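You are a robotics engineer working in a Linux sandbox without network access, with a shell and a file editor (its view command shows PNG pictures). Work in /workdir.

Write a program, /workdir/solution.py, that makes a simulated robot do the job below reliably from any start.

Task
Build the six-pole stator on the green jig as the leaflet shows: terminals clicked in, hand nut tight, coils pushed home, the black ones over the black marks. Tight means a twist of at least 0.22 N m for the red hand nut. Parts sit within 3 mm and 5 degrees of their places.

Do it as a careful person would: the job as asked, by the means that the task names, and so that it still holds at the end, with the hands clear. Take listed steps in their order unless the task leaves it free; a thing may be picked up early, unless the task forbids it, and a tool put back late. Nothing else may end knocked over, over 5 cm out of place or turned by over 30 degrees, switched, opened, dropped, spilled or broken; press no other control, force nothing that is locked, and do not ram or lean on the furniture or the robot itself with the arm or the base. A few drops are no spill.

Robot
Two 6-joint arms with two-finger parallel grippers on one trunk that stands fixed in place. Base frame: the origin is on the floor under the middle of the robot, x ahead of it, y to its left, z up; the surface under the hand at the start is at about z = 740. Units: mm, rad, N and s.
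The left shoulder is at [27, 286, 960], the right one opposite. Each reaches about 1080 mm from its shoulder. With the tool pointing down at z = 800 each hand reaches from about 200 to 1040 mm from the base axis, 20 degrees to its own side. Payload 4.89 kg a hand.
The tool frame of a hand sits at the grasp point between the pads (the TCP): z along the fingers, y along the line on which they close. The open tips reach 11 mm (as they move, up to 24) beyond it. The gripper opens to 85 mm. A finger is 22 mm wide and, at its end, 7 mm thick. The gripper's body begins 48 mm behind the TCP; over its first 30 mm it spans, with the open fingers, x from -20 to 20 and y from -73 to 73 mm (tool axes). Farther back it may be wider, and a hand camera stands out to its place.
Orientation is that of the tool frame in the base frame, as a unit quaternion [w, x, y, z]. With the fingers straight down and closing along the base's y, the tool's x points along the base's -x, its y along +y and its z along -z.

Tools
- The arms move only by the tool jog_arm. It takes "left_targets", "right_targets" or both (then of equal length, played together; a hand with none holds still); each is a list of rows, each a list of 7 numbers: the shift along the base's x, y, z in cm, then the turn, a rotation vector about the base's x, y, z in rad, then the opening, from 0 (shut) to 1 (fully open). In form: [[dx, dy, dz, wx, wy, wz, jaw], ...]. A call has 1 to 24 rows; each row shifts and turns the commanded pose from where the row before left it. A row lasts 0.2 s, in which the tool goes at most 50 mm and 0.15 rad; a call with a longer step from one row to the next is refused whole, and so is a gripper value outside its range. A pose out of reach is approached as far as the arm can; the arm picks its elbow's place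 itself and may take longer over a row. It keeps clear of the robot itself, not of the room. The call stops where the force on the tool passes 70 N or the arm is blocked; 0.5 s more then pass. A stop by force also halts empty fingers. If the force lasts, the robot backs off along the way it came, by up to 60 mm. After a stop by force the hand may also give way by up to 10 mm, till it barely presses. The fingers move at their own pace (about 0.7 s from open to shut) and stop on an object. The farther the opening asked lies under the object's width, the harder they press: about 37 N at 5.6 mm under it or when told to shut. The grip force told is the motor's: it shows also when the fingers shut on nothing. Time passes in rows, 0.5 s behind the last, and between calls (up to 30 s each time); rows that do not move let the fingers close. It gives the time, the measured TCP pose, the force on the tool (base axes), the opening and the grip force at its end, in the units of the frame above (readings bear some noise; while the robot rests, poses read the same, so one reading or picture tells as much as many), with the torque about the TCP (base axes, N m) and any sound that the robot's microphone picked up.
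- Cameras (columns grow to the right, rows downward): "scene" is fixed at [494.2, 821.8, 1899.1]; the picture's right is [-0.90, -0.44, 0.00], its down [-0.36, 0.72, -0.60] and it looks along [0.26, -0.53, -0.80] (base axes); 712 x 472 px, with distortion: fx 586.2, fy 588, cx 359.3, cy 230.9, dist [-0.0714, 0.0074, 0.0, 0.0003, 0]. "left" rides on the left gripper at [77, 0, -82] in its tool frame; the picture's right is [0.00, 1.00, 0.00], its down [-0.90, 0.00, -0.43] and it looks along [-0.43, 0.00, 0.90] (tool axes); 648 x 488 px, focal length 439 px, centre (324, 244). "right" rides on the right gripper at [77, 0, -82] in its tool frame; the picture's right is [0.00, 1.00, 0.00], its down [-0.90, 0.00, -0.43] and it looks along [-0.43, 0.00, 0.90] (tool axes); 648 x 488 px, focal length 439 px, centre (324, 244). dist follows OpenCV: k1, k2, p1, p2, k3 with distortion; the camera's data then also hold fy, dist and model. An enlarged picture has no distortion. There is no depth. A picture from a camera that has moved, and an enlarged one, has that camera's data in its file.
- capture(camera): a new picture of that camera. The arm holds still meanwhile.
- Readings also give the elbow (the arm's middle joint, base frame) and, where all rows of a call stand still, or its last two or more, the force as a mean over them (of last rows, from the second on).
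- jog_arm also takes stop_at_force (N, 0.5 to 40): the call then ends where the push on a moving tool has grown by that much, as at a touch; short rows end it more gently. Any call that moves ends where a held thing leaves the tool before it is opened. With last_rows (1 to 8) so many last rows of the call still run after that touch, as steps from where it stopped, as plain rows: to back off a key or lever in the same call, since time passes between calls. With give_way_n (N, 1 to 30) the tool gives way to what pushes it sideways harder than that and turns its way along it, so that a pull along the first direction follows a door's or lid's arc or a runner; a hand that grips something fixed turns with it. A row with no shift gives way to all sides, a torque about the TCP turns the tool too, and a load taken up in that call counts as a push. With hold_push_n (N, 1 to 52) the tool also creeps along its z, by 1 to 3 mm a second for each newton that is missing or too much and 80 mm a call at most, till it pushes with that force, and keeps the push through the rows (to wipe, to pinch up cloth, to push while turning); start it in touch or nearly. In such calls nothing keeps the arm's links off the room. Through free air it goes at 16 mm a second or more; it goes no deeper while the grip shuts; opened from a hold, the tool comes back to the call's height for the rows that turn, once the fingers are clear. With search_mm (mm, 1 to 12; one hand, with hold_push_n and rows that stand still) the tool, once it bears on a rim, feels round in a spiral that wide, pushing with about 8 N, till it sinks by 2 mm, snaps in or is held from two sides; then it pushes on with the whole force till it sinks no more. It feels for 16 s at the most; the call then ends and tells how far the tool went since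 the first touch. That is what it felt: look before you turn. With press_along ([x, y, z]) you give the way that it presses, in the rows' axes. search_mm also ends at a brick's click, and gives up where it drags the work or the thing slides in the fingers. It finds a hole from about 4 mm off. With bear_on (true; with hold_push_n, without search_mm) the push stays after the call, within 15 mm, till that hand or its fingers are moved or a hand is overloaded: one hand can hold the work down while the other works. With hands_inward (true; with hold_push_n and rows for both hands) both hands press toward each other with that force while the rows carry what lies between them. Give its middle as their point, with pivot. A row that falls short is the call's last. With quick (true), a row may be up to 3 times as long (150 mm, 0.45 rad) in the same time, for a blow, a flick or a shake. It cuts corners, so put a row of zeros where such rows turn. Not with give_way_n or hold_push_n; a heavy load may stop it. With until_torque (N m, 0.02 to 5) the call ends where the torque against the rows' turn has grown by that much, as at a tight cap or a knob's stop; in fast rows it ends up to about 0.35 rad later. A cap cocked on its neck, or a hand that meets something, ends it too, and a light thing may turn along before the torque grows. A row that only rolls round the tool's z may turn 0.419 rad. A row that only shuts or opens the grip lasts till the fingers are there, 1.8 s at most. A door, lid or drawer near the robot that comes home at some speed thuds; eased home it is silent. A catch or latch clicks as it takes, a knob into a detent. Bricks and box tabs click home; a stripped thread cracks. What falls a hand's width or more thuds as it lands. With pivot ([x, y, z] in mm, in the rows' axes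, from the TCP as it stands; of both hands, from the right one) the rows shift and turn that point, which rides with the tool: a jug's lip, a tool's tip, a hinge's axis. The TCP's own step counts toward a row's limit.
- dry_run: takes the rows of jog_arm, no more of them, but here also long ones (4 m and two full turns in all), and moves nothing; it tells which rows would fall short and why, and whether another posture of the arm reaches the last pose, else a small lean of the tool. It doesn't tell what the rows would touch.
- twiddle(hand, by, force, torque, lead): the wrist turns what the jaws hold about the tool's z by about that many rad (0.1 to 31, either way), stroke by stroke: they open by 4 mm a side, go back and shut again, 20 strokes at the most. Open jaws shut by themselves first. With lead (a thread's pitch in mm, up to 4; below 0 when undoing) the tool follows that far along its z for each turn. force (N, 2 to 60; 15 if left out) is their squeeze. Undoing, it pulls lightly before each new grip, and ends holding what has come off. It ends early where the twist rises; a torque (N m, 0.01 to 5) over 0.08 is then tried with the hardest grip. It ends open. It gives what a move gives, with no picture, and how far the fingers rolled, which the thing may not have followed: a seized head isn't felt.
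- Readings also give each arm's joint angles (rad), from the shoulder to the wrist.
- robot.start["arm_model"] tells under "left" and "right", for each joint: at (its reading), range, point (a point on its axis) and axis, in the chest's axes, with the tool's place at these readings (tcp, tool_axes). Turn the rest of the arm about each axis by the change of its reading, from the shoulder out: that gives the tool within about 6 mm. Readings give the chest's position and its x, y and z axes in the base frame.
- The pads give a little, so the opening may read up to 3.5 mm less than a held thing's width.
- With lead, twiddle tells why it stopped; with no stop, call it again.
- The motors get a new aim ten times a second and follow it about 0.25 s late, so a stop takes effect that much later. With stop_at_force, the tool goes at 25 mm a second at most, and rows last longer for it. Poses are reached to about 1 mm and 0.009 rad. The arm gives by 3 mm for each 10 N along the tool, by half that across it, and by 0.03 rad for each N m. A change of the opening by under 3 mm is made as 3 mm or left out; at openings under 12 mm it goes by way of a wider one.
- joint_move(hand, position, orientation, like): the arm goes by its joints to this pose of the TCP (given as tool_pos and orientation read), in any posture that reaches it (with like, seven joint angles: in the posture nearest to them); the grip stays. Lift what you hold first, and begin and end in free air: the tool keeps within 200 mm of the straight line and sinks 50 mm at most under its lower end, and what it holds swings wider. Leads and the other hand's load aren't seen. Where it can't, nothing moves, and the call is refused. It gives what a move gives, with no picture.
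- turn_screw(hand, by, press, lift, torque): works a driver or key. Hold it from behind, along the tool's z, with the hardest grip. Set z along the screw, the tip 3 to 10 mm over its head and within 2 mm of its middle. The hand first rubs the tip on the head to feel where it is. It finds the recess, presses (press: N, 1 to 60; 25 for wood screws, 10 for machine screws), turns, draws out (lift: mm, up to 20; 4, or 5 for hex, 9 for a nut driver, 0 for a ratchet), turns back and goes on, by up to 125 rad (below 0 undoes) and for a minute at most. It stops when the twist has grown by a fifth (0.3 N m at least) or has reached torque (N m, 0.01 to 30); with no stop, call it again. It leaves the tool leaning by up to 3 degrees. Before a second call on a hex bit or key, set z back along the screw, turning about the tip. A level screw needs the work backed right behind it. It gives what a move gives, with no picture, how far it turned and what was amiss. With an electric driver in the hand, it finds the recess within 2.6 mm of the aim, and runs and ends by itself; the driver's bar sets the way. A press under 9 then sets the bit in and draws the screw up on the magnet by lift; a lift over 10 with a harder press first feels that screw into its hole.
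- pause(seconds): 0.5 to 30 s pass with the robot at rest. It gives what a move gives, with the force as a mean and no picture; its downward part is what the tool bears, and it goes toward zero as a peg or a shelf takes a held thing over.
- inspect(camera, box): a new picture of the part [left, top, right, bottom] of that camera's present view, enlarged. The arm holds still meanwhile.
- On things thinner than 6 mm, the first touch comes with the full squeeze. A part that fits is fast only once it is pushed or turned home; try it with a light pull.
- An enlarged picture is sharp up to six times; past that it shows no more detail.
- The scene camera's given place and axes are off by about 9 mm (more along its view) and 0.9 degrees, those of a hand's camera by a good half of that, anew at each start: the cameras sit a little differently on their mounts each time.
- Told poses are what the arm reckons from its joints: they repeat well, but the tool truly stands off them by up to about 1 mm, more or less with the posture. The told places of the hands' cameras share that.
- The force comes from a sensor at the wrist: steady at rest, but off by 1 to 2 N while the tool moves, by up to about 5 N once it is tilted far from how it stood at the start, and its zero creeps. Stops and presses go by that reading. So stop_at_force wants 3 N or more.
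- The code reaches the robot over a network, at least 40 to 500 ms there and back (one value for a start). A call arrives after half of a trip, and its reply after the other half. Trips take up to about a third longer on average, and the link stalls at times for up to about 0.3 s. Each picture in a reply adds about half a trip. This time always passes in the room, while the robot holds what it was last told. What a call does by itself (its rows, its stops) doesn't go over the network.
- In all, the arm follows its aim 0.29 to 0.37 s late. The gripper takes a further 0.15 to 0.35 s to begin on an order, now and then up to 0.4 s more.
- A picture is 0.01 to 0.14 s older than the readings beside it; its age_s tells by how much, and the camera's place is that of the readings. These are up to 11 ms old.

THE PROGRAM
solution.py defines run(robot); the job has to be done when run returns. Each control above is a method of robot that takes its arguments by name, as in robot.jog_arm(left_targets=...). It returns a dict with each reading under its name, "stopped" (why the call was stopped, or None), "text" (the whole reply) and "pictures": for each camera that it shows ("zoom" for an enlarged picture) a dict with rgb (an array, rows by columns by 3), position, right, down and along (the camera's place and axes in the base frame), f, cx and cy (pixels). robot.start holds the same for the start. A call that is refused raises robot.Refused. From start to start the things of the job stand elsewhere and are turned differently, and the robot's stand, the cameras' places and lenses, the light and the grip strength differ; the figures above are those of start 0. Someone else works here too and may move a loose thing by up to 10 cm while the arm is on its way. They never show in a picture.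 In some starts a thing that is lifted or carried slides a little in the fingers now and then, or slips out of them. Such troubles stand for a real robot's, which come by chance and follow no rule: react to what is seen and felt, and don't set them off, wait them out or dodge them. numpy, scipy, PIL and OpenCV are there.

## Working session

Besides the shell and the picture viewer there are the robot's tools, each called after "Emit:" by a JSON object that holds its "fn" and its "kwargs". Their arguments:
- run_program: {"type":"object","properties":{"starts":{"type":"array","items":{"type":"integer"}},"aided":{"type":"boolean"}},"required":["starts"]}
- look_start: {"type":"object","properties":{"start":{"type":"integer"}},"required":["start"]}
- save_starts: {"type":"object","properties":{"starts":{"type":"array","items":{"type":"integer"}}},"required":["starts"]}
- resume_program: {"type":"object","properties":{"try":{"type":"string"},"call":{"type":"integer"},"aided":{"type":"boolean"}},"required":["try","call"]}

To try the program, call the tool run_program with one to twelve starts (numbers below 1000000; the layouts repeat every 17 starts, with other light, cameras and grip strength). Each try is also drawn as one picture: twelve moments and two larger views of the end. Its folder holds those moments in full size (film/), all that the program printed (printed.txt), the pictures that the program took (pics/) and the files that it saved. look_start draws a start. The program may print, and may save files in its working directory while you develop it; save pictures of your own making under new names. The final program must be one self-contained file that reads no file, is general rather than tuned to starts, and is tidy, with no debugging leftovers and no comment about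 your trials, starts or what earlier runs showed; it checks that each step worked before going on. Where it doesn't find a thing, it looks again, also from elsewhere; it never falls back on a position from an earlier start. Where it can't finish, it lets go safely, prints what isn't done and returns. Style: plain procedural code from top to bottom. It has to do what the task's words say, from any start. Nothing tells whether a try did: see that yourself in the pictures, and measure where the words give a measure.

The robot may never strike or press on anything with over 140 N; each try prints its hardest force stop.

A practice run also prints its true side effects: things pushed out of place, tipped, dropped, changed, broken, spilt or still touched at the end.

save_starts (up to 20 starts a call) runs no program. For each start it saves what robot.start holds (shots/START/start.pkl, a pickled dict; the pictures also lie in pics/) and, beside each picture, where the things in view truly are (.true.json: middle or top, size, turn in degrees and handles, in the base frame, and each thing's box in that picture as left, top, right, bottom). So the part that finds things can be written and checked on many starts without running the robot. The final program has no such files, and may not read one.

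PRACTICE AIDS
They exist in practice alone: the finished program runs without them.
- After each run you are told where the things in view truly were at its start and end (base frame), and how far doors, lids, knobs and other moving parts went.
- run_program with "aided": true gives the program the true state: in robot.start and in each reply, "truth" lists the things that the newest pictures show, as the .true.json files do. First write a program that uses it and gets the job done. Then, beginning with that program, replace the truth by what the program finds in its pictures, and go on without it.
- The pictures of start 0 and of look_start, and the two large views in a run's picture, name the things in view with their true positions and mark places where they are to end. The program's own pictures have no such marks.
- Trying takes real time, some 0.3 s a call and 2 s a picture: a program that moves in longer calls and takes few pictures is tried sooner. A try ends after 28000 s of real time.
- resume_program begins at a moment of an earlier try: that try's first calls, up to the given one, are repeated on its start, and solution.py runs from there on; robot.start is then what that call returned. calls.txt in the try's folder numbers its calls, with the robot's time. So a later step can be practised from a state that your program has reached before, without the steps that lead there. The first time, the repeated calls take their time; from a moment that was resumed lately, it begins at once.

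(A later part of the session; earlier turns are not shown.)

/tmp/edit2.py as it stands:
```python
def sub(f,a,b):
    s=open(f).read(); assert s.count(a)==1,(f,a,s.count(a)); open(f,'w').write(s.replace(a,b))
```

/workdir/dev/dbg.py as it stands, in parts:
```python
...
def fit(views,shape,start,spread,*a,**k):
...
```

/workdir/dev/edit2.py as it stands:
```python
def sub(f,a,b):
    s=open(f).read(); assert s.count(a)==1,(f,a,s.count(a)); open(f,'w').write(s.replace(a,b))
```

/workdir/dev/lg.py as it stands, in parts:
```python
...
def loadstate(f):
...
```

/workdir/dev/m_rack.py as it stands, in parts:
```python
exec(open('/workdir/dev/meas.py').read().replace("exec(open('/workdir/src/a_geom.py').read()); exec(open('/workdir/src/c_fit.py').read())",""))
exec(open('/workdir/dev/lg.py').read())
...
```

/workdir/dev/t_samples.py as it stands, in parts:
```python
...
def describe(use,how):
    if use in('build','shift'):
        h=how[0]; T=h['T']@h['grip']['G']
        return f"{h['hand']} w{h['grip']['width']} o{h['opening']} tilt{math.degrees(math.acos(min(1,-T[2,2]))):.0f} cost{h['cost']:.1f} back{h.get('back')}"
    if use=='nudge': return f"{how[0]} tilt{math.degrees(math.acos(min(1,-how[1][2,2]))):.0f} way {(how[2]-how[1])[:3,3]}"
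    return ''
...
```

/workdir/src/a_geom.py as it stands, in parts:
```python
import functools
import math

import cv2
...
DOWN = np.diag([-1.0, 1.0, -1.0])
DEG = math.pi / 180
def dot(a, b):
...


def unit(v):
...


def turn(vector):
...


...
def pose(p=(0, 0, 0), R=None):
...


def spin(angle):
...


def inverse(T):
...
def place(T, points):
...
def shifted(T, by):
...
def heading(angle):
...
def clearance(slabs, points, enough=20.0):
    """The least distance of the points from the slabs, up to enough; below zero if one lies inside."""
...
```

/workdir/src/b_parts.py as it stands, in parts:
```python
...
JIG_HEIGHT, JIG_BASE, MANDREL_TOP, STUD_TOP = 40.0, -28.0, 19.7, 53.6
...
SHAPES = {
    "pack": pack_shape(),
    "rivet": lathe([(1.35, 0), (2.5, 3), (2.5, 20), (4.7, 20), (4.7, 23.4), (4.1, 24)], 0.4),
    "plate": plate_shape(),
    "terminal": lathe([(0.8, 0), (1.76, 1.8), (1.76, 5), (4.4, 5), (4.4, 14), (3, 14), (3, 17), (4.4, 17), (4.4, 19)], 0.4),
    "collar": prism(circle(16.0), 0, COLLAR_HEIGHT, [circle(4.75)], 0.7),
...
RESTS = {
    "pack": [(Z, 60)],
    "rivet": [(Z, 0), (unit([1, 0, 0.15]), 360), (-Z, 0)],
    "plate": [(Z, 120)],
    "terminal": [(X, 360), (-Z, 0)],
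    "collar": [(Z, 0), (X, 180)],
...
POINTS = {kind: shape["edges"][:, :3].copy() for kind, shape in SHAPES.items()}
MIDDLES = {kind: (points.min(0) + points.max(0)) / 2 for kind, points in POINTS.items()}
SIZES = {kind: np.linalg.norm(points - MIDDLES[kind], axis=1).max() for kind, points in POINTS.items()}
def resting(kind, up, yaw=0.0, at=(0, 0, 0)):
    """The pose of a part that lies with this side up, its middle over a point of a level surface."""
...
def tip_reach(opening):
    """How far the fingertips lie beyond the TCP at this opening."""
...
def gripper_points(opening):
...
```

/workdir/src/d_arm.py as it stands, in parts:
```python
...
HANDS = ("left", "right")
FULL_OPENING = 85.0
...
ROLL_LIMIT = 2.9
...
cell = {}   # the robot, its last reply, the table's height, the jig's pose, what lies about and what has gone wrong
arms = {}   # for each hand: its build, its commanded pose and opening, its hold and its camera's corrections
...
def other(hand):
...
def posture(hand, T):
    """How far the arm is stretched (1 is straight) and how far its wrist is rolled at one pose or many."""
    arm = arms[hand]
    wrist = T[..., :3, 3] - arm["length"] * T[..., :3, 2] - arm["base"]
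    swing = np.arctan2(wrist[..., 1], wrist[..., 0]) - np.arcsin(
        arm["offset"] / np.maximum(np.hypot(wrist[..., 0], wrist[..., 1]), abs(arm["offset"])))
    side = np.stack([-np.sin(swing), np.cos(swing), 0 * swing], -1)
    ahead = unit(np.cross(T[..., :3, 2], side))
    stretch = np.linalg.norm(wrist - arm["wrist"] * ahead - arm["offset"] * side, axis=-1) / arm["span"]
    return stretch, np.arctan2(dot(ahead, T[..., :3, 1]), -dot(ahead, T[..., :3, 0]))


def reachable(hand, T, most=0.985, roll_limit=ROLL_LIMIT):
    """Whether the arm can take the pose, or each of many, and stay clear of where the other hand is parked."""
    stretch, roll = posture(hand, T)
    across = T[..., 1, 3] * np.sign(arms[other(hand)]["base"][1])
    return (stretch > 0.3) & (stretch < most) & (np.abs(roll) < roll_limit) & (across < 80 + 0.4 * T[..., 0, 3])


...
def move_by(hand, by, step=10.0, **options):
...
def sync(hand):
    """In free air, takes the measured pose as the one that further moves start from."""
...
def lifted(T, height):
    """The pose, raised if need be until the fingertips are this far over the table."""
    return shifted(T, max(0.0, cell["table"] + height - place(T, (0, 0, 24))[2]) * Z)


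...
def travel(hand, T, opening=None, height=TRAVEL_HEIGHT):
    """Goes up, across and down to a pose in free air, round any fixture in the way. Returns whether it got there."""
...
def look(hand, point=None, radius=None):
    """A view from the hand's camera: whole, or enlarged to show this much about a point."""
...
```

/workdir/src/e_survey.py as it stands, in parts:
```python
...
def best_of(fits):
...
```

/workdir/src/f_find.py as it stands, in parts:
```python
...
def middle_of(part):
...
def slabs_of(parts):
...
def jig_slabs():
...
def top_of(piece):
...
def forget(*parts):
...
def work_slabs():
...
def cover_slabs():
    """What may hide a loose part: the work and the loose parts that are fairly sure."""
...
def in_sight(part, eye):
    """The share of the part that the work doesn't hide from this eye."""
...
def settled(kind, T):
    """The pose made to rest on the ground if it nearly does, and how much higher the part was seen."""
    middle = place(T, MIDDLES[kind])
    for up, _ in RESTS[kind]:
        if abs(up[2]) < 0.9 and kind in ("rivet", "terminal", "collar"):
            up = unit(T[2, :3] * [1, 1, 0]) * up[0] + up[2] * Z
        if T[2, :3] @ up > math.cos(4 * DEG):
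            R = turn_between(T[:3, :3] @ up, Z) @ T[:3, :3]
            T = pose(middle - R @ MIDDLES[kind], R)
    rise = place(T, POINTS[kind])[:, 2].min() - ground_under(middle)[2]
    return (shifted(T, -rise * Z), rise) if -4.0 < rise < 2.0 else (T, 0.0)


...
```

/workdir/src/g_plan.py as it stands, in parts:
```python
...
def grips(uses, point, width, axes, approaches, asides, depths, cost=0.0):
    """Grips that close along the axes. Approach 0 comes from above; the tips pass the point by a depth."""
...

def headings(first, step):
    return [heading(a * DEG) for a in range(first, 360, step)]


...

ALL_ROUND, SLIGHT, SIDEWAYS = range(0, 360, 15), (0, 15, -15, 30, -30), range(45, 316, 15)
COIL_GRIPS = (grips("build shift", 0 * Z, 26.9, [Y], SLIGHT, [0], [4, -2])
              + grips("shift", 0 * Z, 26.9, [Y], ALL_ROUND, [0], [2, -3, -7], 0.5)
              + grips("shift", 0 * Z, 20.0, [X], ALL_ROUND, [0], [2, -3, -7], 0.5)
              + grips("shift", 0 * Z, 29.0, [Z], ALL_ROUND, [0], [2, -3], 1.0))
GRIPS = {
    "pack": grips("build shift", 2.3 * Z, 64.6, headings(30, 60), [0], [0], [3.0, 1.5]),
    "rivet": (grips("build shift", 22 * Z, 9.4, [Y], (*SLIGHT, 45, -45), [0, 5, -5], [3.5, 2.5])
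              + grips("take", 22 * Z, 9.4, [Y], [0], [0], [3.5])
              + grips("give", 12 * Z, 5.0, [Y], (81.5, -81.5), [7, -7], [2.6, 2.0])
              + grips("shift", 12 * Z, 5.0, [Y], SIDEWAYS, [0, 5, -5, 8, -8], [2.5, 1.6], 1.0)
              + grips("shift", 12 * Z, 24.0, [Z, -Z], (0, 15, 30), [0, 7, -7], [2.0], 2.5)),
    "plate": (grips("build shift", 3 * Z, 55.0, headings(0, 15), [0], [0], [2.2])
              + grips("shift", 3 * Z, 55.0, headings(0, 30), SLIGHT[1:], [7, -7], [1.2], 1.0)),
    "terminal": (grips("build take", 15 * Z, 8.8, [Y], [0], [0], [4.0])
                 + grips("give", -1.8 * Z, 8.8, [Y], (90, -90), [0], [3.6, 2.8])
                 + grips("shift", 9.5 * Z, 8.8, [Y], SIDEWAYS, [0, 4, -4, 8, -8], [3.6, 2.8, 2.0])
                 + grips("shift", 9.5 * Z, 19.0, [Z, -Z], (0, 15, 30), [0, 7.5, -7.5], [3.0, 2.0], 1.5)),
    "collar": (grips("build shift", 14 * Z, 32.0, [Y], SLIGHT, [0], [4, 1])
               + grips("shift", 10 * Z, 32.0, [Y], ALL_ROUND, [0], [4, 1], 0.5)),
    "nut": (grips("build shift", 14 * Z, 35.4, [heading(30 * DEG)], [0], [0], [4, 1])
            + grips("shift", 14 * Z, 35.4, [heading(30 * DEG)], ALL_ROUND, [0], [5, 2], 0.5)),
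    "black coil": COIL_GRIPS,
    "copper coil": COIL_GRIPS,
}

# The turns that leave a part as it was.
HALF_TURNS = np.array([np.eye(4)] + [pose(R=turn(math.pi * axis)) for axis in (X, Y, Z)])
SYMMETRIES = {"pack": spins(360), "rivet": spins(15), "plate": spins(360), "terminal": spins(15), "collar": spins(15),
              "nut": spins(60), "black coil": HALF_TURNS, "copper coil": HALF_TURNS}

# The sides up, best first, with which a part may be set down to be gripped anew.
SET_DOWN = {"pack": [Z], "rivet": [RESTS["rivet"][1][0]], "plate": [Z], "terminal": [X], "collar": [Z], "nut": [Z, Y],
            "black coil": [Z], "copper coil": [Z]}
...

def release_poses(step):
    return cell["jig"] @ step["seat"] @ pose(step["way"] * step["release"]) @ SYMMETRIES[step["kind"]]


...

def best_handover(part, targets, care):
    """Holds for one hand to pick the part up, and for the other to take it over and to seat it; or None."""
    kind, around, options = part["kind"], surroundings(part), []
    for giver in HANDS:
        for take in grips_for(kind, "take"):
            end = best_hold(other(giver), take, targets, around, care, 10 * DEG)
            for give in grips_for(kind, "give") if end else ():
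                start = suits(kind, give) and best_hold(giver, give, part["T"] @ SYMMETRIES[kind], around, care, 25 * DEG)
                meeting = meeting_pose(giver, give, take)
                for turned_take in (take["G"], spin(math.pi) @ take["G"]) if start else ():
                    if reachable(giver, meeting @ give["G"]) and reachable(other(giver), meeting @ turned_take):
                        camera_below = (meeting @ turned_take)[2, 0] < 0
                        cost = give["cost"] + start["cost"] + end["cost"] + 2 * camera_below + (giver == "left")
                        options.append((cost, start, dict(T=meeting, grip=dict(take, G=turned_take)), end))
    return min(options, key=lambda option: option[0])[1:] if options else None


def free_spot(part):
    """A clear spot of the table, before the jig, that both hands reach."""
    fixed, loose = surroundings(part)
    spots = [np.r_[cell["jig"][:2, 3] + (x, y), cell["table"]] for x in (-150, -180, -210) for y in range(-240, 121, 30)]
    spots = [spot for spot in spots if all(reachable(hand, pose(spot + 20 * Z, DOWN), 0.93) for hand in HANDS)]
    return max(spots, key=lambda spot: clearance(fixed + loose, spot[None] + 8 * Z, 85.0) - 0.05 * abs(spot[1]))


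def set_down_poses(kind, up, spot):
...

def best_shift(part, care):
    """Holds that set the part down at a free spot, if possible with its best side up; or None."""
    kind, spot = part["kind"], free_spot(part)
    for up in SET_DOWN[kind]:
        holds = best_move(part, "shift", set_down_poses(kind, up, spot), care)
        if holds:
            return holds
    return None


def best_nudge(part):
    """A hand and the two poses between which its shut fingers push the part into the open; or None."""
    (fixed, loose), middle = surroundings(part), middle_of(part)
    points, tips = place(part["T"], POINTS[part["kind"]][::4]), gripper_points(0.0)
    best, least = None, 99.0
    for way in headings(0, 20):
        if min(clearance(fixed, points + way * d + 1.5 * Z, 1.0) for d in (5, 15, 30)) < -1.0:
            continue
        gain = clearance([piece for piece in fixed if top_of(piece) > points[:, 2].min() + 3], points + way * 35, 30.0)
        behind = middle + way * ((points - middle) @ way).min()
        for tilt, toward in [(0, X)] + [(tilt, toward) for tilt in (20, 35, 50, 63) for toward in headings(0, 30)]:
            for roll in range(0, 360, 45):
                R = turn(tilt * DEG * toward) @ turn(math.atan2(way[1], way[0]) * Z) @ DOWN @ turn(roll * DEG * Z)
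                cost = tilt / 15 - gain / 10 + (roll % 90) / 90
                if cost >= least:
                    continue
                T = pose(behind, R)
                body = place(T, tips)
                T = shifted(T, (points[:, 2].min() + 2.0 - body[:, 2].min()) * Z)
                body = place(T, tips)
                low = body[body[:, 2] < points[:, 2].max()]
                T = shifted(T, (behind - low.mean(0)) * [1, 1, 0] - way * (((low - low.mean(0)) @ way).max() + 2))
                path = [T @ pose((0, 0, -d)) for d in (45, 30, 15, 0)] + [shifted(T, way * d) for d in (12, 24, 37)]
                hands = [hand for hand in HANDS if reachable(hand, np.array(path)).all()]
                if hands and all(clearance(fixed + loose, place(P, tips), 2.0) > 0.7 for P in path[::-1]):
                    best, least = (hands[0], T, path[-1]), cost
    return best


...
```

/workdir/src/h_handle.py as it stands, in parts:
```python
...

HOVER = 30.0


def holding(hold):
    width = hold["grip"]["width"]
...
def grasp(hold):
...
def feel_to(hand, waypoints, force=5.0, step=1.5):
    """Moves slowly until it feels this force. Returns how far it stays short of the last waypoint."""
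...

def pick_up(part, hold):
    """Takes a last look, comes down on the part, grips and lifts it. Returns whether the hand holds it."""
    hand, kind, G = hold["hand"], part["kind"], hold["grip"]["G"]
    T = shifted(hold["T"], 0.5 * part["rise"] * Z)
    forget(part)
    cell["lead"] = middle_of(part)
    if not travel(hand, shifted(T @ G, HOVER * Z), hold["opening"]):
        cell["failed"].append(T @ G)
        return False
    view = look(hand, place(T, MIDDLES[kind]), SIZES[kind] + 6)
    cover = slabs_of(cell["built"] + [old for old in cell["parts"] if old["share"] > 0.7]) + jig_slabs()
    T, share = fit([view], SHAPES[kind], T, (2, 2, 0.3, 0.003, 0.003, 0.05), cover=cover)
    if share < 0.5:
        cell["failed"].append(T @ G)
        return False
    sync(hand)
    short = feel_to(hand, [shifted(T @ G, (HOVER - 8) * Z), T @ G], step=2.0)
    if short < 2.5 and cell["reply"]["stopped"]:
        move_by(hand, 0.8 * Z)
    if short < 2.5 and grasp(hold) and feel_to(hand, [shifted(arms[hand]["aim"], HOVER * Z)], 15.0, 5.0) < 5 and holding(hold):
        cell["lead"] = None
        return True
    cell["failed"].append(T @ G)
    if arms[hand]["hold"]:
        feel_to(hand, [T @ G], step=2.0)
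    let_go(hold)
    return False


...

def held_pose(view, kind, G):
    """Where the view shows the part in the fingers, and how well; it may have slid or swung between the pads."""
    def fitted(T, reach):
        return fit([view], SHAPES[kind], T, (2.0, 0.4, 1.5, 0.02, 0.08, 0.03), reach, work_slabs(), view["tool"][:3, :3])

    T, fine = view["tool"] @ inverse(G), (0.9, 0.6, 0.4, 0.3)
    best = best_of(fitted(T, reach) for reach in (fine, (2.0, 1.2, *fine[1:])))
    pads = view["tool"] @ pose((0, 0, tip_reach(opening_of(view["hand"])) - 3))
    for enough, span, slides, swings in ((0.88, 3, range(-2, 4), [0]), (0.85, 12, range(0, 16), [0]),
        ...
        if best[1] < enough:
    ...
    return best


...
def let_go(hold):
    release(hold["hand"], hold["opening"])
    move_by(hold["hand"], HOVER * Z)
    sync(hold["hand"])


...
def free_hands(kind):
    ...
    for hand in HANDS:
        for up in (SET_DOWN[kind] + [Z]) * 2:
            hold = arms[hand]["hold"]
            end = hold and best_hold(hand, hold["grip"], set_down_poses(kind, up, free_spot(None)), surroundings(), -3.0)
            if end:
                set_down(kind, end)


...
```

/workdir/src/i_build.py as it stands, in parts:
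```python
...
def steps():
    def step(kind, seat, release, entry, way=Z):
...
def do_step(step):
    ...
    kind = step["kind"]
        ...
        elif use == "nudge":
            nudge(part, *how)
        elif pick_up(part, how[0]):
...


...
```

```bash
cd /workdir && cp -r src dev/old/v3 && python3 - <<'E'
exec(open('/workdir/dev/lg.py').read())
loadstate('runs/015_start11/st/13.pkl')
print({k:v for k,v in arms['left'].items() if k in('base','span','offset','wrist','length')})
E
python3 - <<'E'
exec(open('/workdir/dev/edit2.py').read())
G='/workdir/src/g_plan.py'
sub(G,'''def headings(first''','''def corner_grips(heights, width, axis, up, depth, cost):
    """Slanted grips that pinch a low thing, at these heights on its axis, with the pads' lowest corners."""
    family = []
    for height, side, angle in itertools.product(heights, (1, -1), (25, -25, 40, -40, 50, -50, 58, -58, 65, -65)):
        along = turn(angle * DEG * axis) @ -up
        across = np.cross(side * axis, along)
        tcp = height * Z - depth * up + 11 * np.sign(across @ up) * across - tip_reach(width - 2) * along
        family.append(dict(uses="shift", G=pose(tcp, np.array([across, side * axis, along]).T), width=width, cost=cost))
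    return family


def headings(first''')
sub('/workdir/src/a_geom.py','import functools\n','import functools\nimport itertools\n')
s=open(G).read()
a=s.index('ALL_ROUND, SLIGHT'); b=s.index('# The turns that leave')
s=s[:a]+'''ALL_ROUND, SLIGHT, SIDEWAYS = range(0, 360, 15), (0, 15, -15, 30, -30), range(45, 316, 15)
RIVET_UP = RESTS["rivet"][1][0]
COIL_GRIPS = (grips("build shift", 0 * Z, 26.9, [Y], SLIGHT, [0], [4, -2])
              + grips("shift", 0 * Z, 26.9, [Y], ALL_ROUND, [0, 8, -8, 15, -15], [2, -5], 0.5)
              + grips("shift", 0 * Z, 20.0, [X], ALL_ROUND, [0, 8, -8, 16, -16], [2, -3, -7], 0.5)
              + grips("shift", 0 * Z, 29.0, [Z], ALL_ROUND, [0, 8, -8, 15, -15], [2, -4], 1.0))
GRIPS = {
    "pack": grips("build shift", 2.3 * Z, 64.6, headings(30, 60), [0], [0], [3.0, 1.5]),
    "rivet": (grips("build shift", 22 * Z, 9.4, [Y], (*SLIGHT, 45, -45), [0, 5, -5], [3.5, 2.5])
              + grips("take", 22 * Z, 9.4, [Y], [0], [0], [3.5])
              + grips("give", 12 * Z, 5.0, [Y], (81.5, -81.5), [7, -7], [2.6, 2.0])
              + grips("shift", 9 * Z, 5.0, [Y], (81.5, -81.5), [0, 6, -6], [2.2], 1.0)
              + grips("shift", 22 * Z, 9.4, [Y], (81.5, -81.5), [0, 8, -8], [3.5], 1.0)
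              + grips("shift", 12 * Z, 24.0, [Z, -Z], (0, 15, 30), [0, 7, -7], [2.0], 2.5)
              + corner_grips((6, 14), 5.0, Y, RIVET_UP, 2.0, 1.5) + corner_grips([22], 9.4, Y, RIVET_UP, 3.7, 1.5)),
    "plate": (grips("build shift", 3 * Z, 55.0, headings(0, 15), [0], [0], [2.2])
              + grips("shift", 3 * Z, 55.0, headings(0, 30), SLIGHT[1:], [7, -7], [1.2], 1.0)),
    "terminal": (grips("build take", 15 * Z, 8.8, [Y], [0], [0], [4.0])
                 + grips("give", -1.8 * Z, 8.8, [Y], (90, -90), [0], [3.6, 2.8])
                 + grips("shift", 12 * Z, 8.8, [Y], SIDEWAYS, [0, 8, -8, 14, -14], [3.6, 2.4])
                 + grips("shift", 9.5 * Z, 19.0, [Z, -Z], (0, 15, 30), [0, 7.5, -7.5], [3.0, 2.0], 1.5)
                 + corner_grips((7, 12, 17), 8.8, Y, X, 3.5, 1.0) + corner_grips([9.5], 19.0, Z, X, 3.5, 2.0)),
    "collar": (grips("build shift", 14 * Z, 32.0, [Y], SLIGHT, [0], [4, 1])
               + grips("shift", 10 * Z, 32.0, [Y], ALL_ROUND, [0, 8, -8], [4, 1], 0.5)),
    "nut": (grips("build shift", 14 * Z, 35.4, [heading(30 * DEG)], [0], [0], [4, 1])
            + grips("shift", 14 * Z, 35.4, [heading(30 * DEG)], ALL_ROUND, [0, 5, -5], [5, 2], 0.5)),
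    "black coil": COIL_GRIPS,
    "copper coil": COIL_GRIPS,
}

'''+s[b:]
a=s.index('SET_DOWN = '); b=s.index('def release_poses')
s=s[:a]+'''SET_DOWN = {"pack": [Z], "rivet": [RIVET_UP], "plate": [Z], "terminal": [X], "collar": [Z, X], "nut": [Z, Y, -Z],
            "black coil": [Z, Y, X], "copper coil": [Z, Y, X]}
HOVER = 30.0


def grips_for(kind, use):
    return sorted((grip for grip in GRIPS[kind] if use in grip["uses"]), key=lambda grip: grip["cost"])


def surroundings(part=None, care=2.0):
    """The slabs of what is fixed or built, those of the other loose parts, and how far to keep from the latter."""
    return cell["fixtures"] + slabs_of(cell["built"]), slabs_of([old for old in cell["parts"] if old is not part]), care


def room_among(around, points):
    """By how much the points keep clear of the surroundings; zero or less if they don't."""
    fixed, loose, care = around
    room = clearance(fixed, points, 6.0) - 0.5 if points[:, 2].min() > cell["table"] + 0.4 else 0.0
    return room and min(room, clearance(loose, points, 8.0) - care)


def swept(points, back):
    """The points at several places on the way back, and on the way up from there."""
    return np.vstack([points + by for by in (0.15 * back, 0.35 * back, 0.65 * back, back, back + 20 * Z, back + 45 * Z)])


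def access(kind, grip, T, around, taking):
    """An opening and a way back with which the gripper gets to and from a part at this pose, and their cost; or None.

    The way is straight up. To take a part, it may also run along the tool or level, away from the jig.
    """
    tool, width, body = T @ grip["G"], grip["width"], place(T, POINTS[kind][::4])
    outward = unit((place(T, MIDDLES[kind]) - cell["jig"][:3, 3]) * [1, 1, 0])
    backs = [HOVER * Z] + [-45 * tool[:3, 2], 35 * outward + 3 * Z] * taking
    shut_room = room_among(around, place(tool, gripper_points(width - 2)))
    for opening, narrow in ((min(FULL_OPENING, width + 13), 0.0), (width + 6, 0.7)) if shut_room > 0 else ():
        wide = place(tool, gripper_points(opening))
        for rank, back in enumerate(backs) if room_among(around, wide) > 0 else ():
            points = np.vstack([wide, swept(wide, back)])
            room = min(shut_room, room_among(around, points))
            if room > 0 and clearance(SHAPES[kind]["slabs"], place(inverse(T), points), 1.0) > 0.3:
                if not taking or clearance(work_slabs(), swept(body, back), 1.0) > min(-1.0, clearance(work_slabs(), body) - 0.5):
                    return dict(opening=opening, back=back, cost=max(0.0, 3 - room) / 3 + narrow + 0.3 * rank)
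    return None


def suits(kind, grip):
    """Whether the fingers, as they close, meet the part at the grip's width and not before."""
    if "suits" not in grip:
        gaps = [clearance(SHAPES[kind]["slabs"], place(grip["G"], gripper_points(grip["width"] + by)), 1.0) for by in (1, -3)]
        grip["suits"] = gaps[0] > -0.3 and gaps[1] < 0.3
    return grip["suits"]


def tried_in_vain(tools):
    """For each of the tool's poses, how often one much like it has failed in this step."""
    return sum((np.linalg.norm(tools[..., :3, 3] - T[:3, 3], axis=-1) < 6) & (np.abs(tools[..., :3, 1] @ T[:3, 1]) > 0.95)
               for T in cell["failed"])


def best_hold(hand, kind, grip, poses, around, most, taking=False, bound=99.0):
    """Of these poses of a part, the one at which the hand holds it best by this grip, leaning by most degrees; or None."""
    tools = poses @ grip["G"]
    tilt = np.arccos(np.clip(-tools[:, 2, 2], -1, 1)) / DEG
    stretch, roll, _ = posture(hand, tools)
    costs = tilt / 15 + np.abs(roll) / 6 + np.maximum(stretch - 0.95, 0) * 25 + 3 * tried_in_vain(tools)
    best, possible = None, (tilt < most) & reachable(hand, tools, roll_limit=ROLL_LIMIT - 0.1)
    for k in np.argsort(costs):
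        if costs[k] > (best["cost"] if best else bound) - 0.2:
            break
        hold = possible[k] and access(kind, grip, poses[k], around, taking)
        if hold and (best is None or hold["cost"] + costs[k] < best["cost"]):
            best = dict(hold, hand=hand, grip=grip, T=poses[k], cost=hold["cost"] + costs[k])
    return best


def best_move(part, use, targets, around):
    """The best pair of holds that takes the part from where it is to one of the target poses, or None."""
    kind, most, best, least = part["kind"], 50 if use == "build" else 67, None, 99.0
    for grip, hand in itertools.product(grips_for(kind, use), HANDS):
        cost = grip["cost"] + 0.4 * (hand != "left")
        if cost < least and suits(kind, grip):
            start = best_hold(hand, kind, grip, part["T"] @ SYMMETRIES[kind], around, most, True, least - cost)
            end = start and best_hold(hand, kind, grip, targets, around, most, False, least - cost - start["cost"])
            if end and cost + start["cost"] + end["cost"] < least:
                best, least = (start, end), cost + start["cost"] + end["cost"]
    return best


'''+s[b:]
open(G,'w').write(s)
sub(G,'def best_handover(part, targets, care):','def best_handover(part, targets, around):')
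sub(G,'kind, around, options = part["kind"], surroundings(part), []','kind, options = part["kind"], []')
sub(G,'best_hold(other(giver), take, targets, around, care, 10 * DEG)','best_hold(other(giver), kind, take, targets, around, 10)')
sub(G,'best_hold(giver, give, part["T"] @ SYMMETRIES[kind], around, care, 25 * DEG)','best_hold(giver, kind, give, part["T"] @ SYMMETRIES[kind], around, 25, True)')
sub(G,'''    fixed, loose = surroundings(part)
    spots''','''    fixed, loose, _ = surroundings(part)
    spots''')
sub(G,'def best_shift(part, care):','def best_shift(part, around):')
sub(G,'set_down_poses(kind, up, spot), care)','set_down_poses(kind, up, spot), around)')
s=open(G).read()
a=s.index('def best_nudge')
s=s[:a]+'''def pushing_pose(points, way, R):
    """The pose, turned thus, at which the shut fingertips are low and just behind these points of a part."""
    tips = place(pose(R=R), gripper_points(0.0)[gripper_points(0.0)[:, 2] > 8])
    rise = points[:, 2].min() + 2.0 - tips[:, 2].min()
    low = tips[tips[:, 2] + rise < max(points[:, 2].mean() + 2, points[:, 2].min() + 5)]
    shift = (points.mean(0) - low.mean(0)) * [1, 1, 0] + rise * Z
    return pose(shift + way * ((points @ way).min() - ((low + shift) @ way).max() - 2), R)


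def best_nudge(part):
    """A hand, the two poses between which its shut fingers push the part into the open, and their way back; or None."""
    around, points, shut = surroundings(part, 0.0), place(part["T"], POINTS[part["kind"]][::4]), gripper_points(0.0)
    walls = [piece for piece in around[0] if top_of(piece) > points[:, 2].min() + 3]
    leans = [0 * X] + [tilt * DEG * toward for tilt in (20, 35, 50, 58, 65) for toward in headings(0, 30)]
    options = []
    for way, length in itertools.product(headings(0, 15), (40, 20)):
        if clearance(walls, np.vstack([points + way * d + Z for d in range(4, length, 4)]), 1.0) > min(-1.0, clearance(walls, points) - 0.5):
            gain = clearance(walls, points + way * length, 30.0) + 0.1 * length
            for lean, roll in itertools.product(leans, range(0, 360, 90)):
                R = turn(lean) @ turn(math.atan2(-lean[0], lean[1]) * Z if lean.any() else math.atan2(way[1], way[0]) * Z)
                T = pushing_pose(points, way, R @ DOWN @ turn(roll * DEG * Z))
                options.append((np.linalg.norm(lean) / (15 * DEG) - gain / 5 + 3 * tried_in_vain(T), T, way * (length + 2)))
    for _, T, push in sorted(options, key=lambda option: option[0]):
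        hands = [hand for hand in HANDS if reachable(hand, np.array([T, shifted(T, push)])).all()]
        body, back = place(T, shut), -45 * T[:3, 2]
        if hands and all(room_among(around, body + s * push) > 0.5 for s in np.linspace(0, 1, 7)):
            if min(room_among(around, swept(body + by, back)) for by in (0, push)) > 0:
                if clearance(slabs_of([part]), np.vstack([body, swept(body, back)]), 1.0) > 0.3:
                    return hands[0], T, shifted(T, push), back
    return None


def plan(part, step):
    """What to do with the part ("build", "shift" or "nudge") and how; or None twice."""
    targets = release_poses(step)
    for around in (surroundings(part), surroundings(part, -3.0)):
        holds = best_move(part, "build", targets, around) or best_handover(part, targets, around)
        if holds:
            return "build", holds
        holds = best_shift(part, around)
        if holds:
            return "shift", holds
    push = best_nudge(part)
    return push and "nudge", push
'''
open(G,'w').write(s)
D='/workdir/src/d_arm.py'
sub(D,'''    """How far the arm is stretched (1 is straight) and how far its wrist is rolled at one pose or many."""''','''    """At one pose or many: how far the arm is stretched (1 is straight), its wrist's roll and its forearm's end."""''')
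sub(D,'''    stretch = np.linalg.norm(wrist - arm["wrist"] * ahead - arm["offset"] * side, axis=-1) / arm["span"]
    return stretch, np.arctan2(dot(ahead, T[..., :3, 1]), -dot(ahead, T[..., :3, 0]))
''','''    forearm = wrist - arm["wrist"] * ahead - arm["offset"] * side
    roll = np.arctan2(dot(ahead, T[..., :3, 1]), -dot(ahead, T[..., :3, 0]))
    return np.linalg.norm(forearm, axis=-1) / arm["span"], roll, forearm + arm["base"]
''')
sub(D,'''    """Whether the arm can take the pose, or each of many, and stay clear of where the other hand is parked."""
    stretch, roll = posture(hand, T)
    across = T[..., 1, 3] * np.sign(arms[other(hand)]["base"][1])
    return (stretch > 0.3) & (stretch < most) & (np.abs(roll) < roll_limit) & (across < 80 + 0.4 * T[..., 0, 3])
''','''    """Whether the arm can take the pose, or each of many, clear of the table and of where the other hand is parked."""
    stretch, roll, forearm = posture(hand, T)
    across = T[..., 1, 3] * np.sign(arms[other(hand)]["base"][1])
    return ((stretch > 0.3) & (stretch < most) & (np.abs(roll) < roll_limit)
            & (forearm[..., 2] > cell["table"] + 85) & (across < 80 + 0.4 * T[..., 0, 3]))
''')
sub(D,'''    """The pose, raised if need be until the fingertips are this far over the table."""
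    return shifted(T, max(0.0, cell["table"] + height - place(T, (0, 0, 24))[2]) * Z)''','''    """The pose, raised if need be until the gripper is this far over the table."""
    return shifted(T, max(0.0, cell["table"] + height - place(T, gripper_points(0.0))[:, 2].min()) * Z)''')
F='/workdir/src/f_find.py'
sub(F,'''    for up, _ in RESTS[kind]:
        if abs(up[2]) < 0.9 and kind in ("rivet", "terminal", "collar"):
            up = unit(T[2, :3] * [1, 1, 0]) * up[0] + up[2] * Z
''','''    if kind in ("rivet", "terminal", "collar"):
        T = T @ spin(math.atan2(T[2, 1], T[2, 0]))
    for up, _ in RESTS[kind]:
''')
sub('/workdir/src/h_handle.py','''HOVER = 30.0


''','')
E
sed -i 's/"{h\[.hand.\]} w/"{h['"'"'hand'"'"']} w/' dev/t_samples.py; OMP_NUM_THREADS=1 timeout 570 python3 dev/t_samples.py 11:0 11:1 11:3 1:0 2:0 3:0 3:1 3:3 5:0 5:1 5:2 5:3 6:0 6:1 > /tmp/o1.txt 2>&1 &
cd /workdir; OMP_NUM_THREADS=1 timeout 570 python3 dev/t_samples.py 6:2 7:0 7:1 7:2 7:4 8:0 8:1 8:2 8:3 9:1 9:2 9:3 9:4 9:5 > /tmp/o2.txt 2>&1; wait; cat /tmp/o1.txt /tmp/o2.txt
```

```text
{'base': array([ 59.9, 420. , 959.9]), 'span': np.float64(816.9975374821768), 'offset': np.float64(-133.96889), 'wrist': np.float64(99.99377), 'length': np.float64(242.02973)}
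11:0 copper coil r63 a36 z-14 up[0. 0. 1.] -> shift left w26.9 o39.9 tilt0 cost0.9 back[ 0.  0. 30.] 2s
11:1 copper coil r74 a25 z-14 up[-0. -0.  1.] -> build left w26.9 o39.9 tilt0 cost0.2 back[ 0.  0. 30.] 0s
11:3 copper coil r49 a27 z-12 up[0.1 0.1 1. ] -> shift left w26.9 o39.9 tilt36 cost3.2 back[-21.3 -16.   36.3] 5s
1:0 pack r88 a29 z-23 up[0.2 0.1 1. ] -> build left w64.6 o70.6 tilt14 cost2.9 back[ -0.1 -10.8  43.7] 0s
2:0 pack r9 a36 z20 up[-0.  -0.2  1. ] -> build left w64.6 o77.6 tilt12 cost1.1 back[ 0.  0. 30.] 0s
3:0 rivet r90 a1 z-36 up[1.  0.  0.1] -> nudge left tilt0 way [42.  0.  0.] 10s
3:1 rivet r65 a38 z-24 up[ 1.  -0.   0.1] -> build right w5.0 o18.0 tilt0 cost0.9 back[ 0.  0. 30.] 0s
3:3 plate r8 a13 z21 up[-0.  -0.1  1. ] -> build left w55.0 o68.0 tilt9 cost1.0 back[ 0.  0. 30.] 1s
5:0 plate r0 a16 z17 up[-0.  0.  1.] -> build left w55.0 o68.0 tilt0 cost1.0 back[ 0.  0. 30.] 1s
5:1 terminal r39 a57 z-22 up[1.  0.  0.3] -> None  31s
5:2 terminal r18 a37 z24 up[ 1.  0. -0.] -> shift left w8.8 o21.8 tilt0 cost1.0 back[ 0.  0. 30.] 1s
5:3 terminal r98 a13 z-35 up[1.  0.  0.1] -> shift left w8.8 o14.8 tilt7 cost1.7 back[ 0.  0. 30.] 1s
6:0 terminal r34 a5 z23 up[ 0. -0.  1.] -> build left w8.8 o21.8 tilt1 cost0.1 back[ 0.  0. 30.] 0s
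6:1 terminal r56 a21 z-24 up[ 1.  0. -0.] -> shift left w8.8 o21.8 tilt0 cost1.1 back[ 0.  0. 30.] 4s
6:2 terminal r61 a31 z-24 up[ 1.  0. -0.] -> shift right w8.8 o14.8 tilt25 cost3.5 back[ 0.  0. 30.] 5s
7:0 terminal r41 a36 z-23 up[1.  0.  0.1] -> None  22s
7:1 terminal r39 a18 z-23 up[1.  0.  0.2] -> None  23s
7:2 terminal r47 a54 z-23 up[ 1.  -0.   0.1] -> None  33s
7:4 nut r71 a19 z-18 up[ 0.  0. -1.] -> shift left w35.4 o48.4 tilt0 cost0.9 back[ 0.  0. 30.] 4s
8:0 collar r116 a40 z-30 up[0. 0. 1.] -> build left w32.0 o45.0 tilt0 cost0.3 back[ 0.  0. 30.] 0s
8:1 nut r46 a27 z-14 up[-0.6 -0.3  0.8] -> None  14s
8:2 black coil r73 a20 z-18 up[-1.  0.  0.] -> shift left w26.9 o39.9 tilt46 cost3.2 back[ 0.  0. 30.] 15s
8:3 black coil r51 a32 z-14 up[-0. -0.  1.] -> shift left w26.9 o39.9 tilt15 cost2.3 back[ 0.7 11.6 43.5] 3s
9:1 black coil r45 a0 z28 up[-0. -0.  1.] -> build left w26.9 o39.9 tilt0 cost0.2 back[ 0.  0. 30.] 0s
9:2 copper coil r52 a37 z-14 up[-0. -1.  0.] -> shift left w29.0 o42.0 tilt13 cost1.6 back[ 9.  -5.  43.8] 14s
9:3 copper coil r44 a58 z28 up[-0. -0.  1.] -> build left w26.9 o39.9 tilt0 cost0.1 back[ 0.  0. 30.] 0s
9:4 copper coil r74 a50 z-15 up[ 0.  1. -0.] -> shift left w20.0 o33.0 tilt45 cost3.1 back[ 0.  0. 30.] 13s
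9:5 copper coil r53 a35 z-14 up[ 0.  -1.   0.1] -> shift left w20.0 o26.0 tilt34 cost4.5 back[  9.  -23.7  37.2] 8s
```

```bash
cd /workdir && python3 - <<'E'
exec(open('/workdir/dev/edit2.py').read())
G='/workdir/src/g_plan.py'
sub(G,'''ALL_ROUND, [0, 5, -5], [5, 2], 0.5)),''','''ALL_ROUND, [0, 5, -5], [5, 2], 0.5)
            + grips("shift", 14 * Z, 14.0, [Z, -Z], (0, 15, 30, 45), [0, 5, -5], [-11.5], 1.5)),''')
s=open(G).read()
a=s.index('def pushing_pose'); b=s.index('def plan(')
s=s[:a]+'''def pushing_pose(points, way, R, opening):
    """The pose, turned thus, at which the shut fingertips, or one of the open ones, are low and just behind these points."""
    tips = gripper_points(opening)
    tips = tips[(tips[:, 2] > tip_reach(opening) - 16) & (tips[:, 1] > -20)] @ R.T
    rise = points[:, 2].min() + 2.0 - tips[:, 2].min()
    low = tips[tips[:, 2] + rise < max(points[:, 2].mean() + 2, points[:, 2].min() + 5)]
    shift = (points.mean(0) - low.mean(0)) * [1, 1, 0] + rise * Z
    return pose(shift + way * ((points @ way).min() - ((low + shift) @ way).max() - 2), R)


def pushes(points, fixed):
    """Cost, tool pose, shift and opening for each push that would bring a part with these points farther into the open."""
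    walls = [piece for piece in fixed if top_of(piece) > points[:, 2].min() + 3]
    touch = min(-1.0, clearance(walls, points) - 0.5)
    for angle, length in itertools.product(range(0, 360, 15), (42, 24)):
        way = heading(angle * DEG)
        if clearance(walls, np.vstack([points + way * d + Z for d in range(4, length, 4)]), 1.0) > touch:
            gain = clearance(walls, points + way * length, 30.0)
            for tilt, toward in [(0, angle)] + list(itertools.product((20, 35, 47, 55, 63), range(0, 360, 30))):
                for roll, opening in itertools.product(range(0, 360, 90), (0.0, FULL_OPENING)):
                    R = turn(toward * DEG * Z) @ turn(tilt * DEG * Y) @ DOWN @ turn(roll * DEG * Z)
                    T = pushing_pose(points, way, R, opening)
                    yield tilt / 15 + opening / 100 - gain / 4 - length / 50 + 3 * tried_in_vain(T), T, way * length, opening


def best_nudge(part):
    """How to push a part that can't be gripped where it lies; or None."""
    around = surroundings(part, 0.0)
    for _, T, push, opening in sorted(pushes(place(part["T"], POINTS[part["kind"]][::4]), around[0]), key=lambda option: option[0]):
        hands = [hand for hand in HANDS if reachable(hand, np.array([T, shifted(T, push)])).all()]
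        body, back = place(T, gripper_points(opening)), -45 * T[:3, 2]
        if (hands and all(room_among(around, body + s * push) > 0.5 for s in np.linspace(0, 1, 7))
                and all(room_among(around, swept(body + by, back)) > 0 for by in (0, push))
                and clearance(slabs_of([part]), np.vstack([body, swept(body, back)]), 1.0) > 0.3):
            return dict(hand=hands[0], T=T, push=push, opening=opening, back=back)
    return None


'''+s[b:]
open(G,'w').write(s)
sub('/workdir/dev/t_samples.py','''f"{how[0]} tilt{math.degrees(math.acos(min(1,-how[1][2,2]))):.0f} way {(how[2]-how[1])[:3,3]}"''','''f"{how['hand']} o{how['opening']} tilt{math.degrees(math.acos(min(1,-how['T'][2,2]))):.0f} push {how['push']}"''')
E
cat > dev/t_nudge.py <<'E'
__name__='x'; exec(open('/workdir/dev/t_samples.py').read())
n,kind,up={'t':(8,'terminal',X),'r':(4,'rivet',RIVET_UP)}[sys.argv[1]]
rng=np.random.default_rng(int(sys.argv[2]))
for k in range(int(sys.argv[3])):
    loadstate(f'/workdir/runs/015_start{rng.choice([7,8,9,10,11,13,14,15,16])}/st/{n:02d}.pkl'); step=steps()[n]
    while 1:
        r=rng.uniform(34,52); a=rng.uniform(0,6.3); yaw=rng.uniform(0,6.3)
        T=resting(kind,up,yaw,place(cell['jig'],r*heading(a)+JIG_BASE*Z))
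        if clearance(surroundings()[0],place(T,POINTS[kind])+0.5*Z,1)>0: break
    part=dict(kind=kind,T=T,rise=0,share=1); t=time.time(); use,how=plan(part,step); rel=middle_of(part)-cell['jig'][:3,3]
    ex=f"-> r{np.linalg.norm((rel+how['push'])[:2]):.0f}" if use=='nudge' else ''
    print(kind,f'r{r:.0f} a{math.degrees(a)%60:.0f} world{math.degrees(math.atan2(rel[1],rel[0])):.0f} radial{abs(T[:3,2]@unit(rel*[1,1,0])):.1f}',use,describe(use,how),ex,f'{time.time()-t:.0f}s',flush=True)
E
export OMP_NUM_THREADS=1; (timeout 560 python3 dev/t_samples.py 8:1 3:0; timeout 450 python3 dev/t_nudge.py t 1 12) > /tmp/o1.txt 2>&1 &
cd /workdir; export OMP_NUM_THREADS=1; timeout 540 python3 dev/t_nudge.py r 2 12 > /tmp/o2.txt 2>&1; wait; cat /tmp/o1.txt /tmp/o2.txt
```

```text
3:0 rivet r90 a1 z-36 up[1.  0.  0.1] -> nudge left o0.0 tilt0 push [42.  0.  0.] 31s
8:1 nut r46 a27 z-14 up[-0.6 -0.3  0.8] -> None  29s
terminal r51 a52 world-38 radial0.9 nudge left o85.0 tilt35 push [42.  0.  0.] -> r88 40s
terminal r40 a33 world63 radial0.6 nudge left o85.0 tilt47 push [-36.4  21.    0. ] -> r59 55s
terminal r44 a10 world-80 radial1.0 nudge left o85.0 tilt35 push [-36.4 -21.    0. ] -> r70 41s
terminal r44 a59 world29 radial0.2 nudge left o85.0 tilt47 push [ 36.4 -21.    0. ] -> r75 35s
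terminal r42 a48 world-42 radial1.0 nudge right o85.0 tilt47 push [20.8 12.   0. ] -> r55 57s
terminal r38 a35 world5 radial0.1 nudge left o85.0 tilt47 push [ 0. 42.  0.] -> r59 55s
terminal r43 a54 world-96 radial0.1 nudge left o85.0 tilt47 push [ 36.4 -21.    0. ] -> r71 39s
terminal r47 a15 world105 radial1.0 shift left w8.8 o21.8 tilt65 cost5.7 back[-7.  40.2 19. ]  10s
terminal r51 a6 world96 radial0.6 shift left w19.0 o32.0 tilt43 cost4.2 back[-20.5  22.9  32.9]  11s
terminal r45 a40 world-170 radial0.9 nudge left o85.0 tilt35 push [ -0. -42.   0.] -> r67 47s
rivet r39 a54 world-156 radial1.0 None   55s
rivet r45 a23 world173 radial0.3 nudge left o85.0 tilt55 push [-21.   36.4   0. ] -> r78 46s
rivet r39 a57 world147 radial0.6 nudge left o85.0 tilt55 push [20.8 12.   0. ] -> r35 64s
rivet r42 a49 world139 radial0.9 nudge left o85.0 tilt47 push [-36.4 -21.    0. ] -> r68 27s
rivet r41 a8 world-22 radial0.8 None   59s
rivet r43 a22 world-128 radial0.7 nudge right o85.0 tilt35 push [-36.4  21.    0. ] -> r64 31s
rivet r51 a50 world80 radial1.0 None   81s
rivet r36 a38 world-52 radial0.6 nudge left o85.0 tilt47 push [17. 17.  0.] -> r41 66s
rivet r46 a7 world-143 radial1.0 shift left w5.0 o18.0 tilt58 cost5.4 back[-23.2 -30.3  23.8]  4s
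rivet r41 a6 world96 radial0.5 nudge left o85.0 tilt47 push [36.4 21.   0. ] -> r70 27s
rivet r42 a22 world-128 radial1.0 nudge right o85.0 tilt47 push [-36.4  21.    0. ] -> r63 40s
rivet r49 a60 world90 radial0.9 shift left w9.4 o22.4 tilt50 cost4.5 back[11.8 32.4 28.9]  3s
```

```bash
cd /workdir && python3 - <<'E'
exec(open('/workdir/dev/edit2.py').read())
sub('/workdir/src/g_plan.py','gain = clearance(walls, points + way * length, 30.0)','gain = clearance(walls, swept(points + way * length, HOVER * Z), 25.0)')
E
cat > /tmp/t.py <<'E'
__name__='x'; exec(open('/workdir/dev/t_samples.py').read())
n,kind,up=(4,'rivet',RIVET_UP)
rng=np.random.default_rng(2)
for k in range(7):
    loadstate(f'/workdir/runs/015_start{rng.choice([7,8,9,10,11,13,14,15,16])}/st/{n:02d}.pkl'); step=steps()[n]
    while 1:
        r=rng.uniform(34,52); a=rng.uniform(0,6.3); yaw=rng.uniform(0,6.3)
        T=resting(kind,up,yaw,place(cell['jig'],r*heading(a)+JIG_BASE*Z))
        if clearance(surroundings()[0],place(T,POINTS[kind])+0.5*Z,1)>0: break
    if k not in(0,6): continue
    part=dict(kind=kind,T=T,rise=0,share=1); around=surroundings(part); J=cell['jig'][:3,3]
    print(J,'tip',T[:3,3]-J,'head',place(T,22*Z)-J)
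    for g in GRIPS[kind]:
        tool=T@g['G']; tilt=math.degrees(math.acos(min(1,-tool[2,2])))
        if g['cost']!=1.5 or tilt>67 or tool[:3,2]@(middle_of(part)-J)*1>tool[2,2]*(middle_of(part)-J)[2] or tool[2,0]<0: continue
        P=place(tool,gripper_points(g['width']+6))
        print(g['width'],round(tilt),suits(kind,g),[bool(reachable(h,tool)) for h in HANDS],[np.round(posture(h,tool)[:2],2) for h in HANDS][0],'base',round(clearance(jig_slabs(),P),1),'built',round(clearance(slabs_of(cell['built']),P),1),'fix',round(clearance(cell['fixtures'],P),1),'loose',round(clearance(around[1],P),1))
E
python3 /tmp/t.py
```

```text
[771.5 150.3 780.9] tip [-26.1  -9.4 -26. ] head [-44.3 -21.4 -22.7]
5.0 25 True [True, False] [0.7 2.3] base -12.2 built -2.2 fix -12.2 loose 20.0
5.0 40 True [True, False] [0.7 2.3] base -10.9 built -2.3 fix -10.9 loose 20.0
5.0 50 True [True, False] [0.7 2.3] base -8.3 built -2.3 fix -8.3 loose 20.0
5.0 58 True [True, False] [0.7 2.4] base -5.8 built -2.2 fix -5.8 loose 15.4
5.0 65 False [False, False] [0.7 2.5] base -3.5 built -1.9 fix -3.5 loose 9.7
5.0 25 True [True, False] [0.7 2.3] base -6.2 built -2.2 fix -6.2 loose 20.0
5.0 40 True [True, False] [0.7 2.3] base -3.2 built -2.2 fix -3.2 loose 20.0
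5.0 50 False [True, False] [0.7 2.3] base -0.5 built -2.1 fix -0.5 loose 20.0
5.0 58 False [True, False] [0.7 2.4] base 2.0 built -2.0 fix 2.0 loose 20.0
5.0 65 False [False, False] [0.7 2.5] base 2.0 built -1.9 fix 2.0 loose 7.3
9.4 25 True [True, False] [0.7 2.3] base 1.6 built -2.3 fix 1.6 loose 20.0
9.4 40 True [True, False] [0.7 2.3] base 1.6 built -2.2 fix 1.6 loose 20.0
9.4 50 True [True, False] [0.7 2.3] base 1.6 built -2.1 fix 1.6 loose 20.0
9.4 58 True [True, False] [0.7 2.4] base 1.6 built -0.7 fix 1.6 loose 16.2
9.4 65 True [False, False] [0.7 2.5] base 1.6 built 0.7 fix 1.6 loose 3.3
[670.9  49.  781.1] tip [  4.8  38.7 -26. ] head [ 12.1  59.2 -22.7]
5.0 25 True [True, True] [ 0.7 -1.4] base -3.0 built -2.1 fix -3.0 loose -3.8
5.0 40 True [True, False] [ 0.7 -1.2] base -0.2 built -2.3 fix -0.2 loose -5.6
5.0 50 True [True, False] [ 0.7 -1.1] base 0.8 built -1.7 fix 0.8 loose -5.6
5.0 58 True [True, False] [ 0.7 -0.9] base 0.8 built -1.4 fix 0.8 loose -5.5
5.0 65 False [True, False] [ 0.8 -0.8] base 0.8 built 0.2 fix 0.8 loose -5.5
5.0 25 True [True, True] [ 0.7 -1.3] base 1.9 built -2.0 fix 1.9 loose -5.6
5.0 40 True [True, False] [ 0.7 -1.2] base 2.0 built -2.1 fix 2.0 loose -5.7
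5.0 50 False [True, False] [ 0.7 -1.1] base 2.0 built -1.2 fix 2.0 loose -5.7
5.0 58 False [True, False] [ 0.7 -0.9] base 2.0 built 0.4 fix 2.0 loose -5.7
5.0 65 False [True, False] [ 0.8 -0.8] base 2.0 built 1.7 fix 2.0 loose -5.5
9.4 25 True [True, False] [ 0.7 -1.3] base 1.6 built -1.8 fix 1.6 loose -5.7
9.4 40 True [True, False] [ 0.7 -1.2] base 1.6 built 2.3 fix 1.6 loose -5.6
9.4 50 True [True, False] [ 0.7 -1.1] base 1.6 built 4.2 fix 1.6 loose -5.6
9.4 58 True [True, False] [ 0.7 -0.9] base 1.6 built 5.3 fix 1.6 loose -5.5
9.4 65 True [True, False] [ 0.8 -0.8] base 1.6 built 5.8 fix 1.6 loose -5.6
```

```bash
cd /workdir && python3 - <<'E'
exec(open('/workdir/dev/edit2.py').read())
H='/workdir/src/h_handle.py'
s=open(H).read()
a=s.index('def pick_up'); b=s.index('def held_pose')
s=s[:a]+'''def last_look(hand, kind, T):
    """The part's pose as the hand sees it from close by, unless the work hides it; None if it has gone."""
    view = look(hand, place(T, MIDDLES[kind]), SIZES[kind] + 6)
    sync(hand)
    if in_sight(dict(kind=kind, T=T), view["T"][:3, 3]) < 0.5:
        return T
    T, share = best_of(fit([view], SHAPES[kind], T, (2, 2, 0.3, 0.003, 0.003, 0.05), reach, cover_slabs())
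                       for reach in ((0.9, 0.6, 0.4, 0.3), (2.0, 1.2, 0.7, 0.4, 0.3)))
    return T if share > 0.5 else None


def pick_up(part, hold):
    """Comes down on the part, grips and lifts it. Returns whether the hand holds it."""
    hand, G, back = hold["hand"], hold["grip"]["G"], hold["back"]
    T = shifted(hold["T"], 0.5 * part["rise"] * Z)
    forget(part)
    cell["lead"] = middle_of(part)
    cell["failed"].append(T @ G)
    T = last_look(hand, part["kind"], T) if travel(hand, shifted(T @ G, back), hold["opening"]) else None
    if T is None:
        return False
    short = feel_to(hand, [shifted(T @ G, 0.75 * back), T @ G], step=2.0)
    if short < 2.5 and cell["reply"]["stopped"]:
        move_by(hand, 0.8 * unit(back))
    if short < 2.5 and grasp(hold) and feel_to(hand, [shifted(arms[hand]["aim"], back)], 15.0, 5.0) < 5 and holding(hold):
        cell.update(lead=None, failed=cell["failed"][:-1])
        return True
    if arms[hand]["hold"]:
        feel_to(hand, [T @ G], step=2.0)
    let_go(hold)
    return False


def nudge(part, push):
    """Pushes a part, which can't be gripped where it lies, with the fingertips."""
    hand, T, back = push["hand"], push["T"], push["back"]
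    forget(part)
    cell["lead"] = middle_of(part) + push["push"]
    cell["failed"].append(T)
    if travel(hand, shifted(T, back), push["opening"]):
        if feel_to(hand, [T], 4.0, 2.0) < 4:
            feel_to(hand, [shifted(arms[hand]["aim"], push["push"] + 0.5 * Z)], 10.0, 2.0)
        feel_to(hand, [shifted(arms[hand]["aim"], back)], 15.0, 5.0)


'''+s[b:]
open(H,'w').write(s)
sub(H,'''    move_by(hold["hand"], HOVER * Z)
    sync''','''    move_by(hold["hand"], hold["back"])
    sync''')
sub(H,'''        for up in (SET_DOWN[kind] + [Z]) * 2:
            hold = arms[hand]["hold"]
            end = hold and best_hold(hand, hold["grip"], set_down_poses(kind, up, free_spot(None)), surroundings(), -3.0)
''','''        for up in (SET_DOWN[kind] + [Z]) * 2:
            hold = arms[hand]["hold"]
            end = hold and best_hold(hand, kind, hold["grip"], set_down_poses(kind, up, free_spot(None)), surroundings(None, -3.0), 67)
''')
sub('/workdir/src/i_build.py','nudge(part, *how)','nudge(part, how)')
E
grep -n "posture(\|surroundings(\|SET_DOWN" src/*.py
```

```text
src/d_arm.py:49:def posture(hand, T):
src/d_arm.py:64:    stretch, roll, forearm = posture(hand, T)
src/d_arm.py:72:    rolls = [posture(hand, T)[1] for T in (A, B)]
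src/g_plan.py:78:SET_DOWN = {"pack": [Z], "rivet": [RIVET_UP], "plate": [Z], "terminal": [X], "collar": [Z, X], "nut": [Z, Y, -Z],
src/g_plan.py:87:def surroundings(part=None, care=2.0):
src/g_plan.py:142:    stretch, roll, _ = posture(hand, tools)
src/g_plan.py:197:    fixed, loose, _ = surroundings(part)
src/g_plan.py:210:    for up in SET_DOWN[kind]:
src/g_plan.py:244:    around = surroundings(part, 0.0)
src/g_plan.py:258:    for around in (surroundings(part), surroundings(part, -3.0)):
src/h_handle.py:127:        for up in (SET_DOWN[kind] + [Z]) * 2:
src/h_handle.py:129:            end = hold and best_hold(hand, kind, hold["grip"], set_down_poses(kind, up, free_spot(None)), surroundings(None, -3.0), 67)
src/i_build.py:138:    fixed = surroundings()[0]
src/i_build.py:139:    options = [(clearance(fixed, place(seat @ G, gripper_points(opening)), 3.0) - 0.3 * abs(posture(hand, seat @ G)[1]), hand, G)
```

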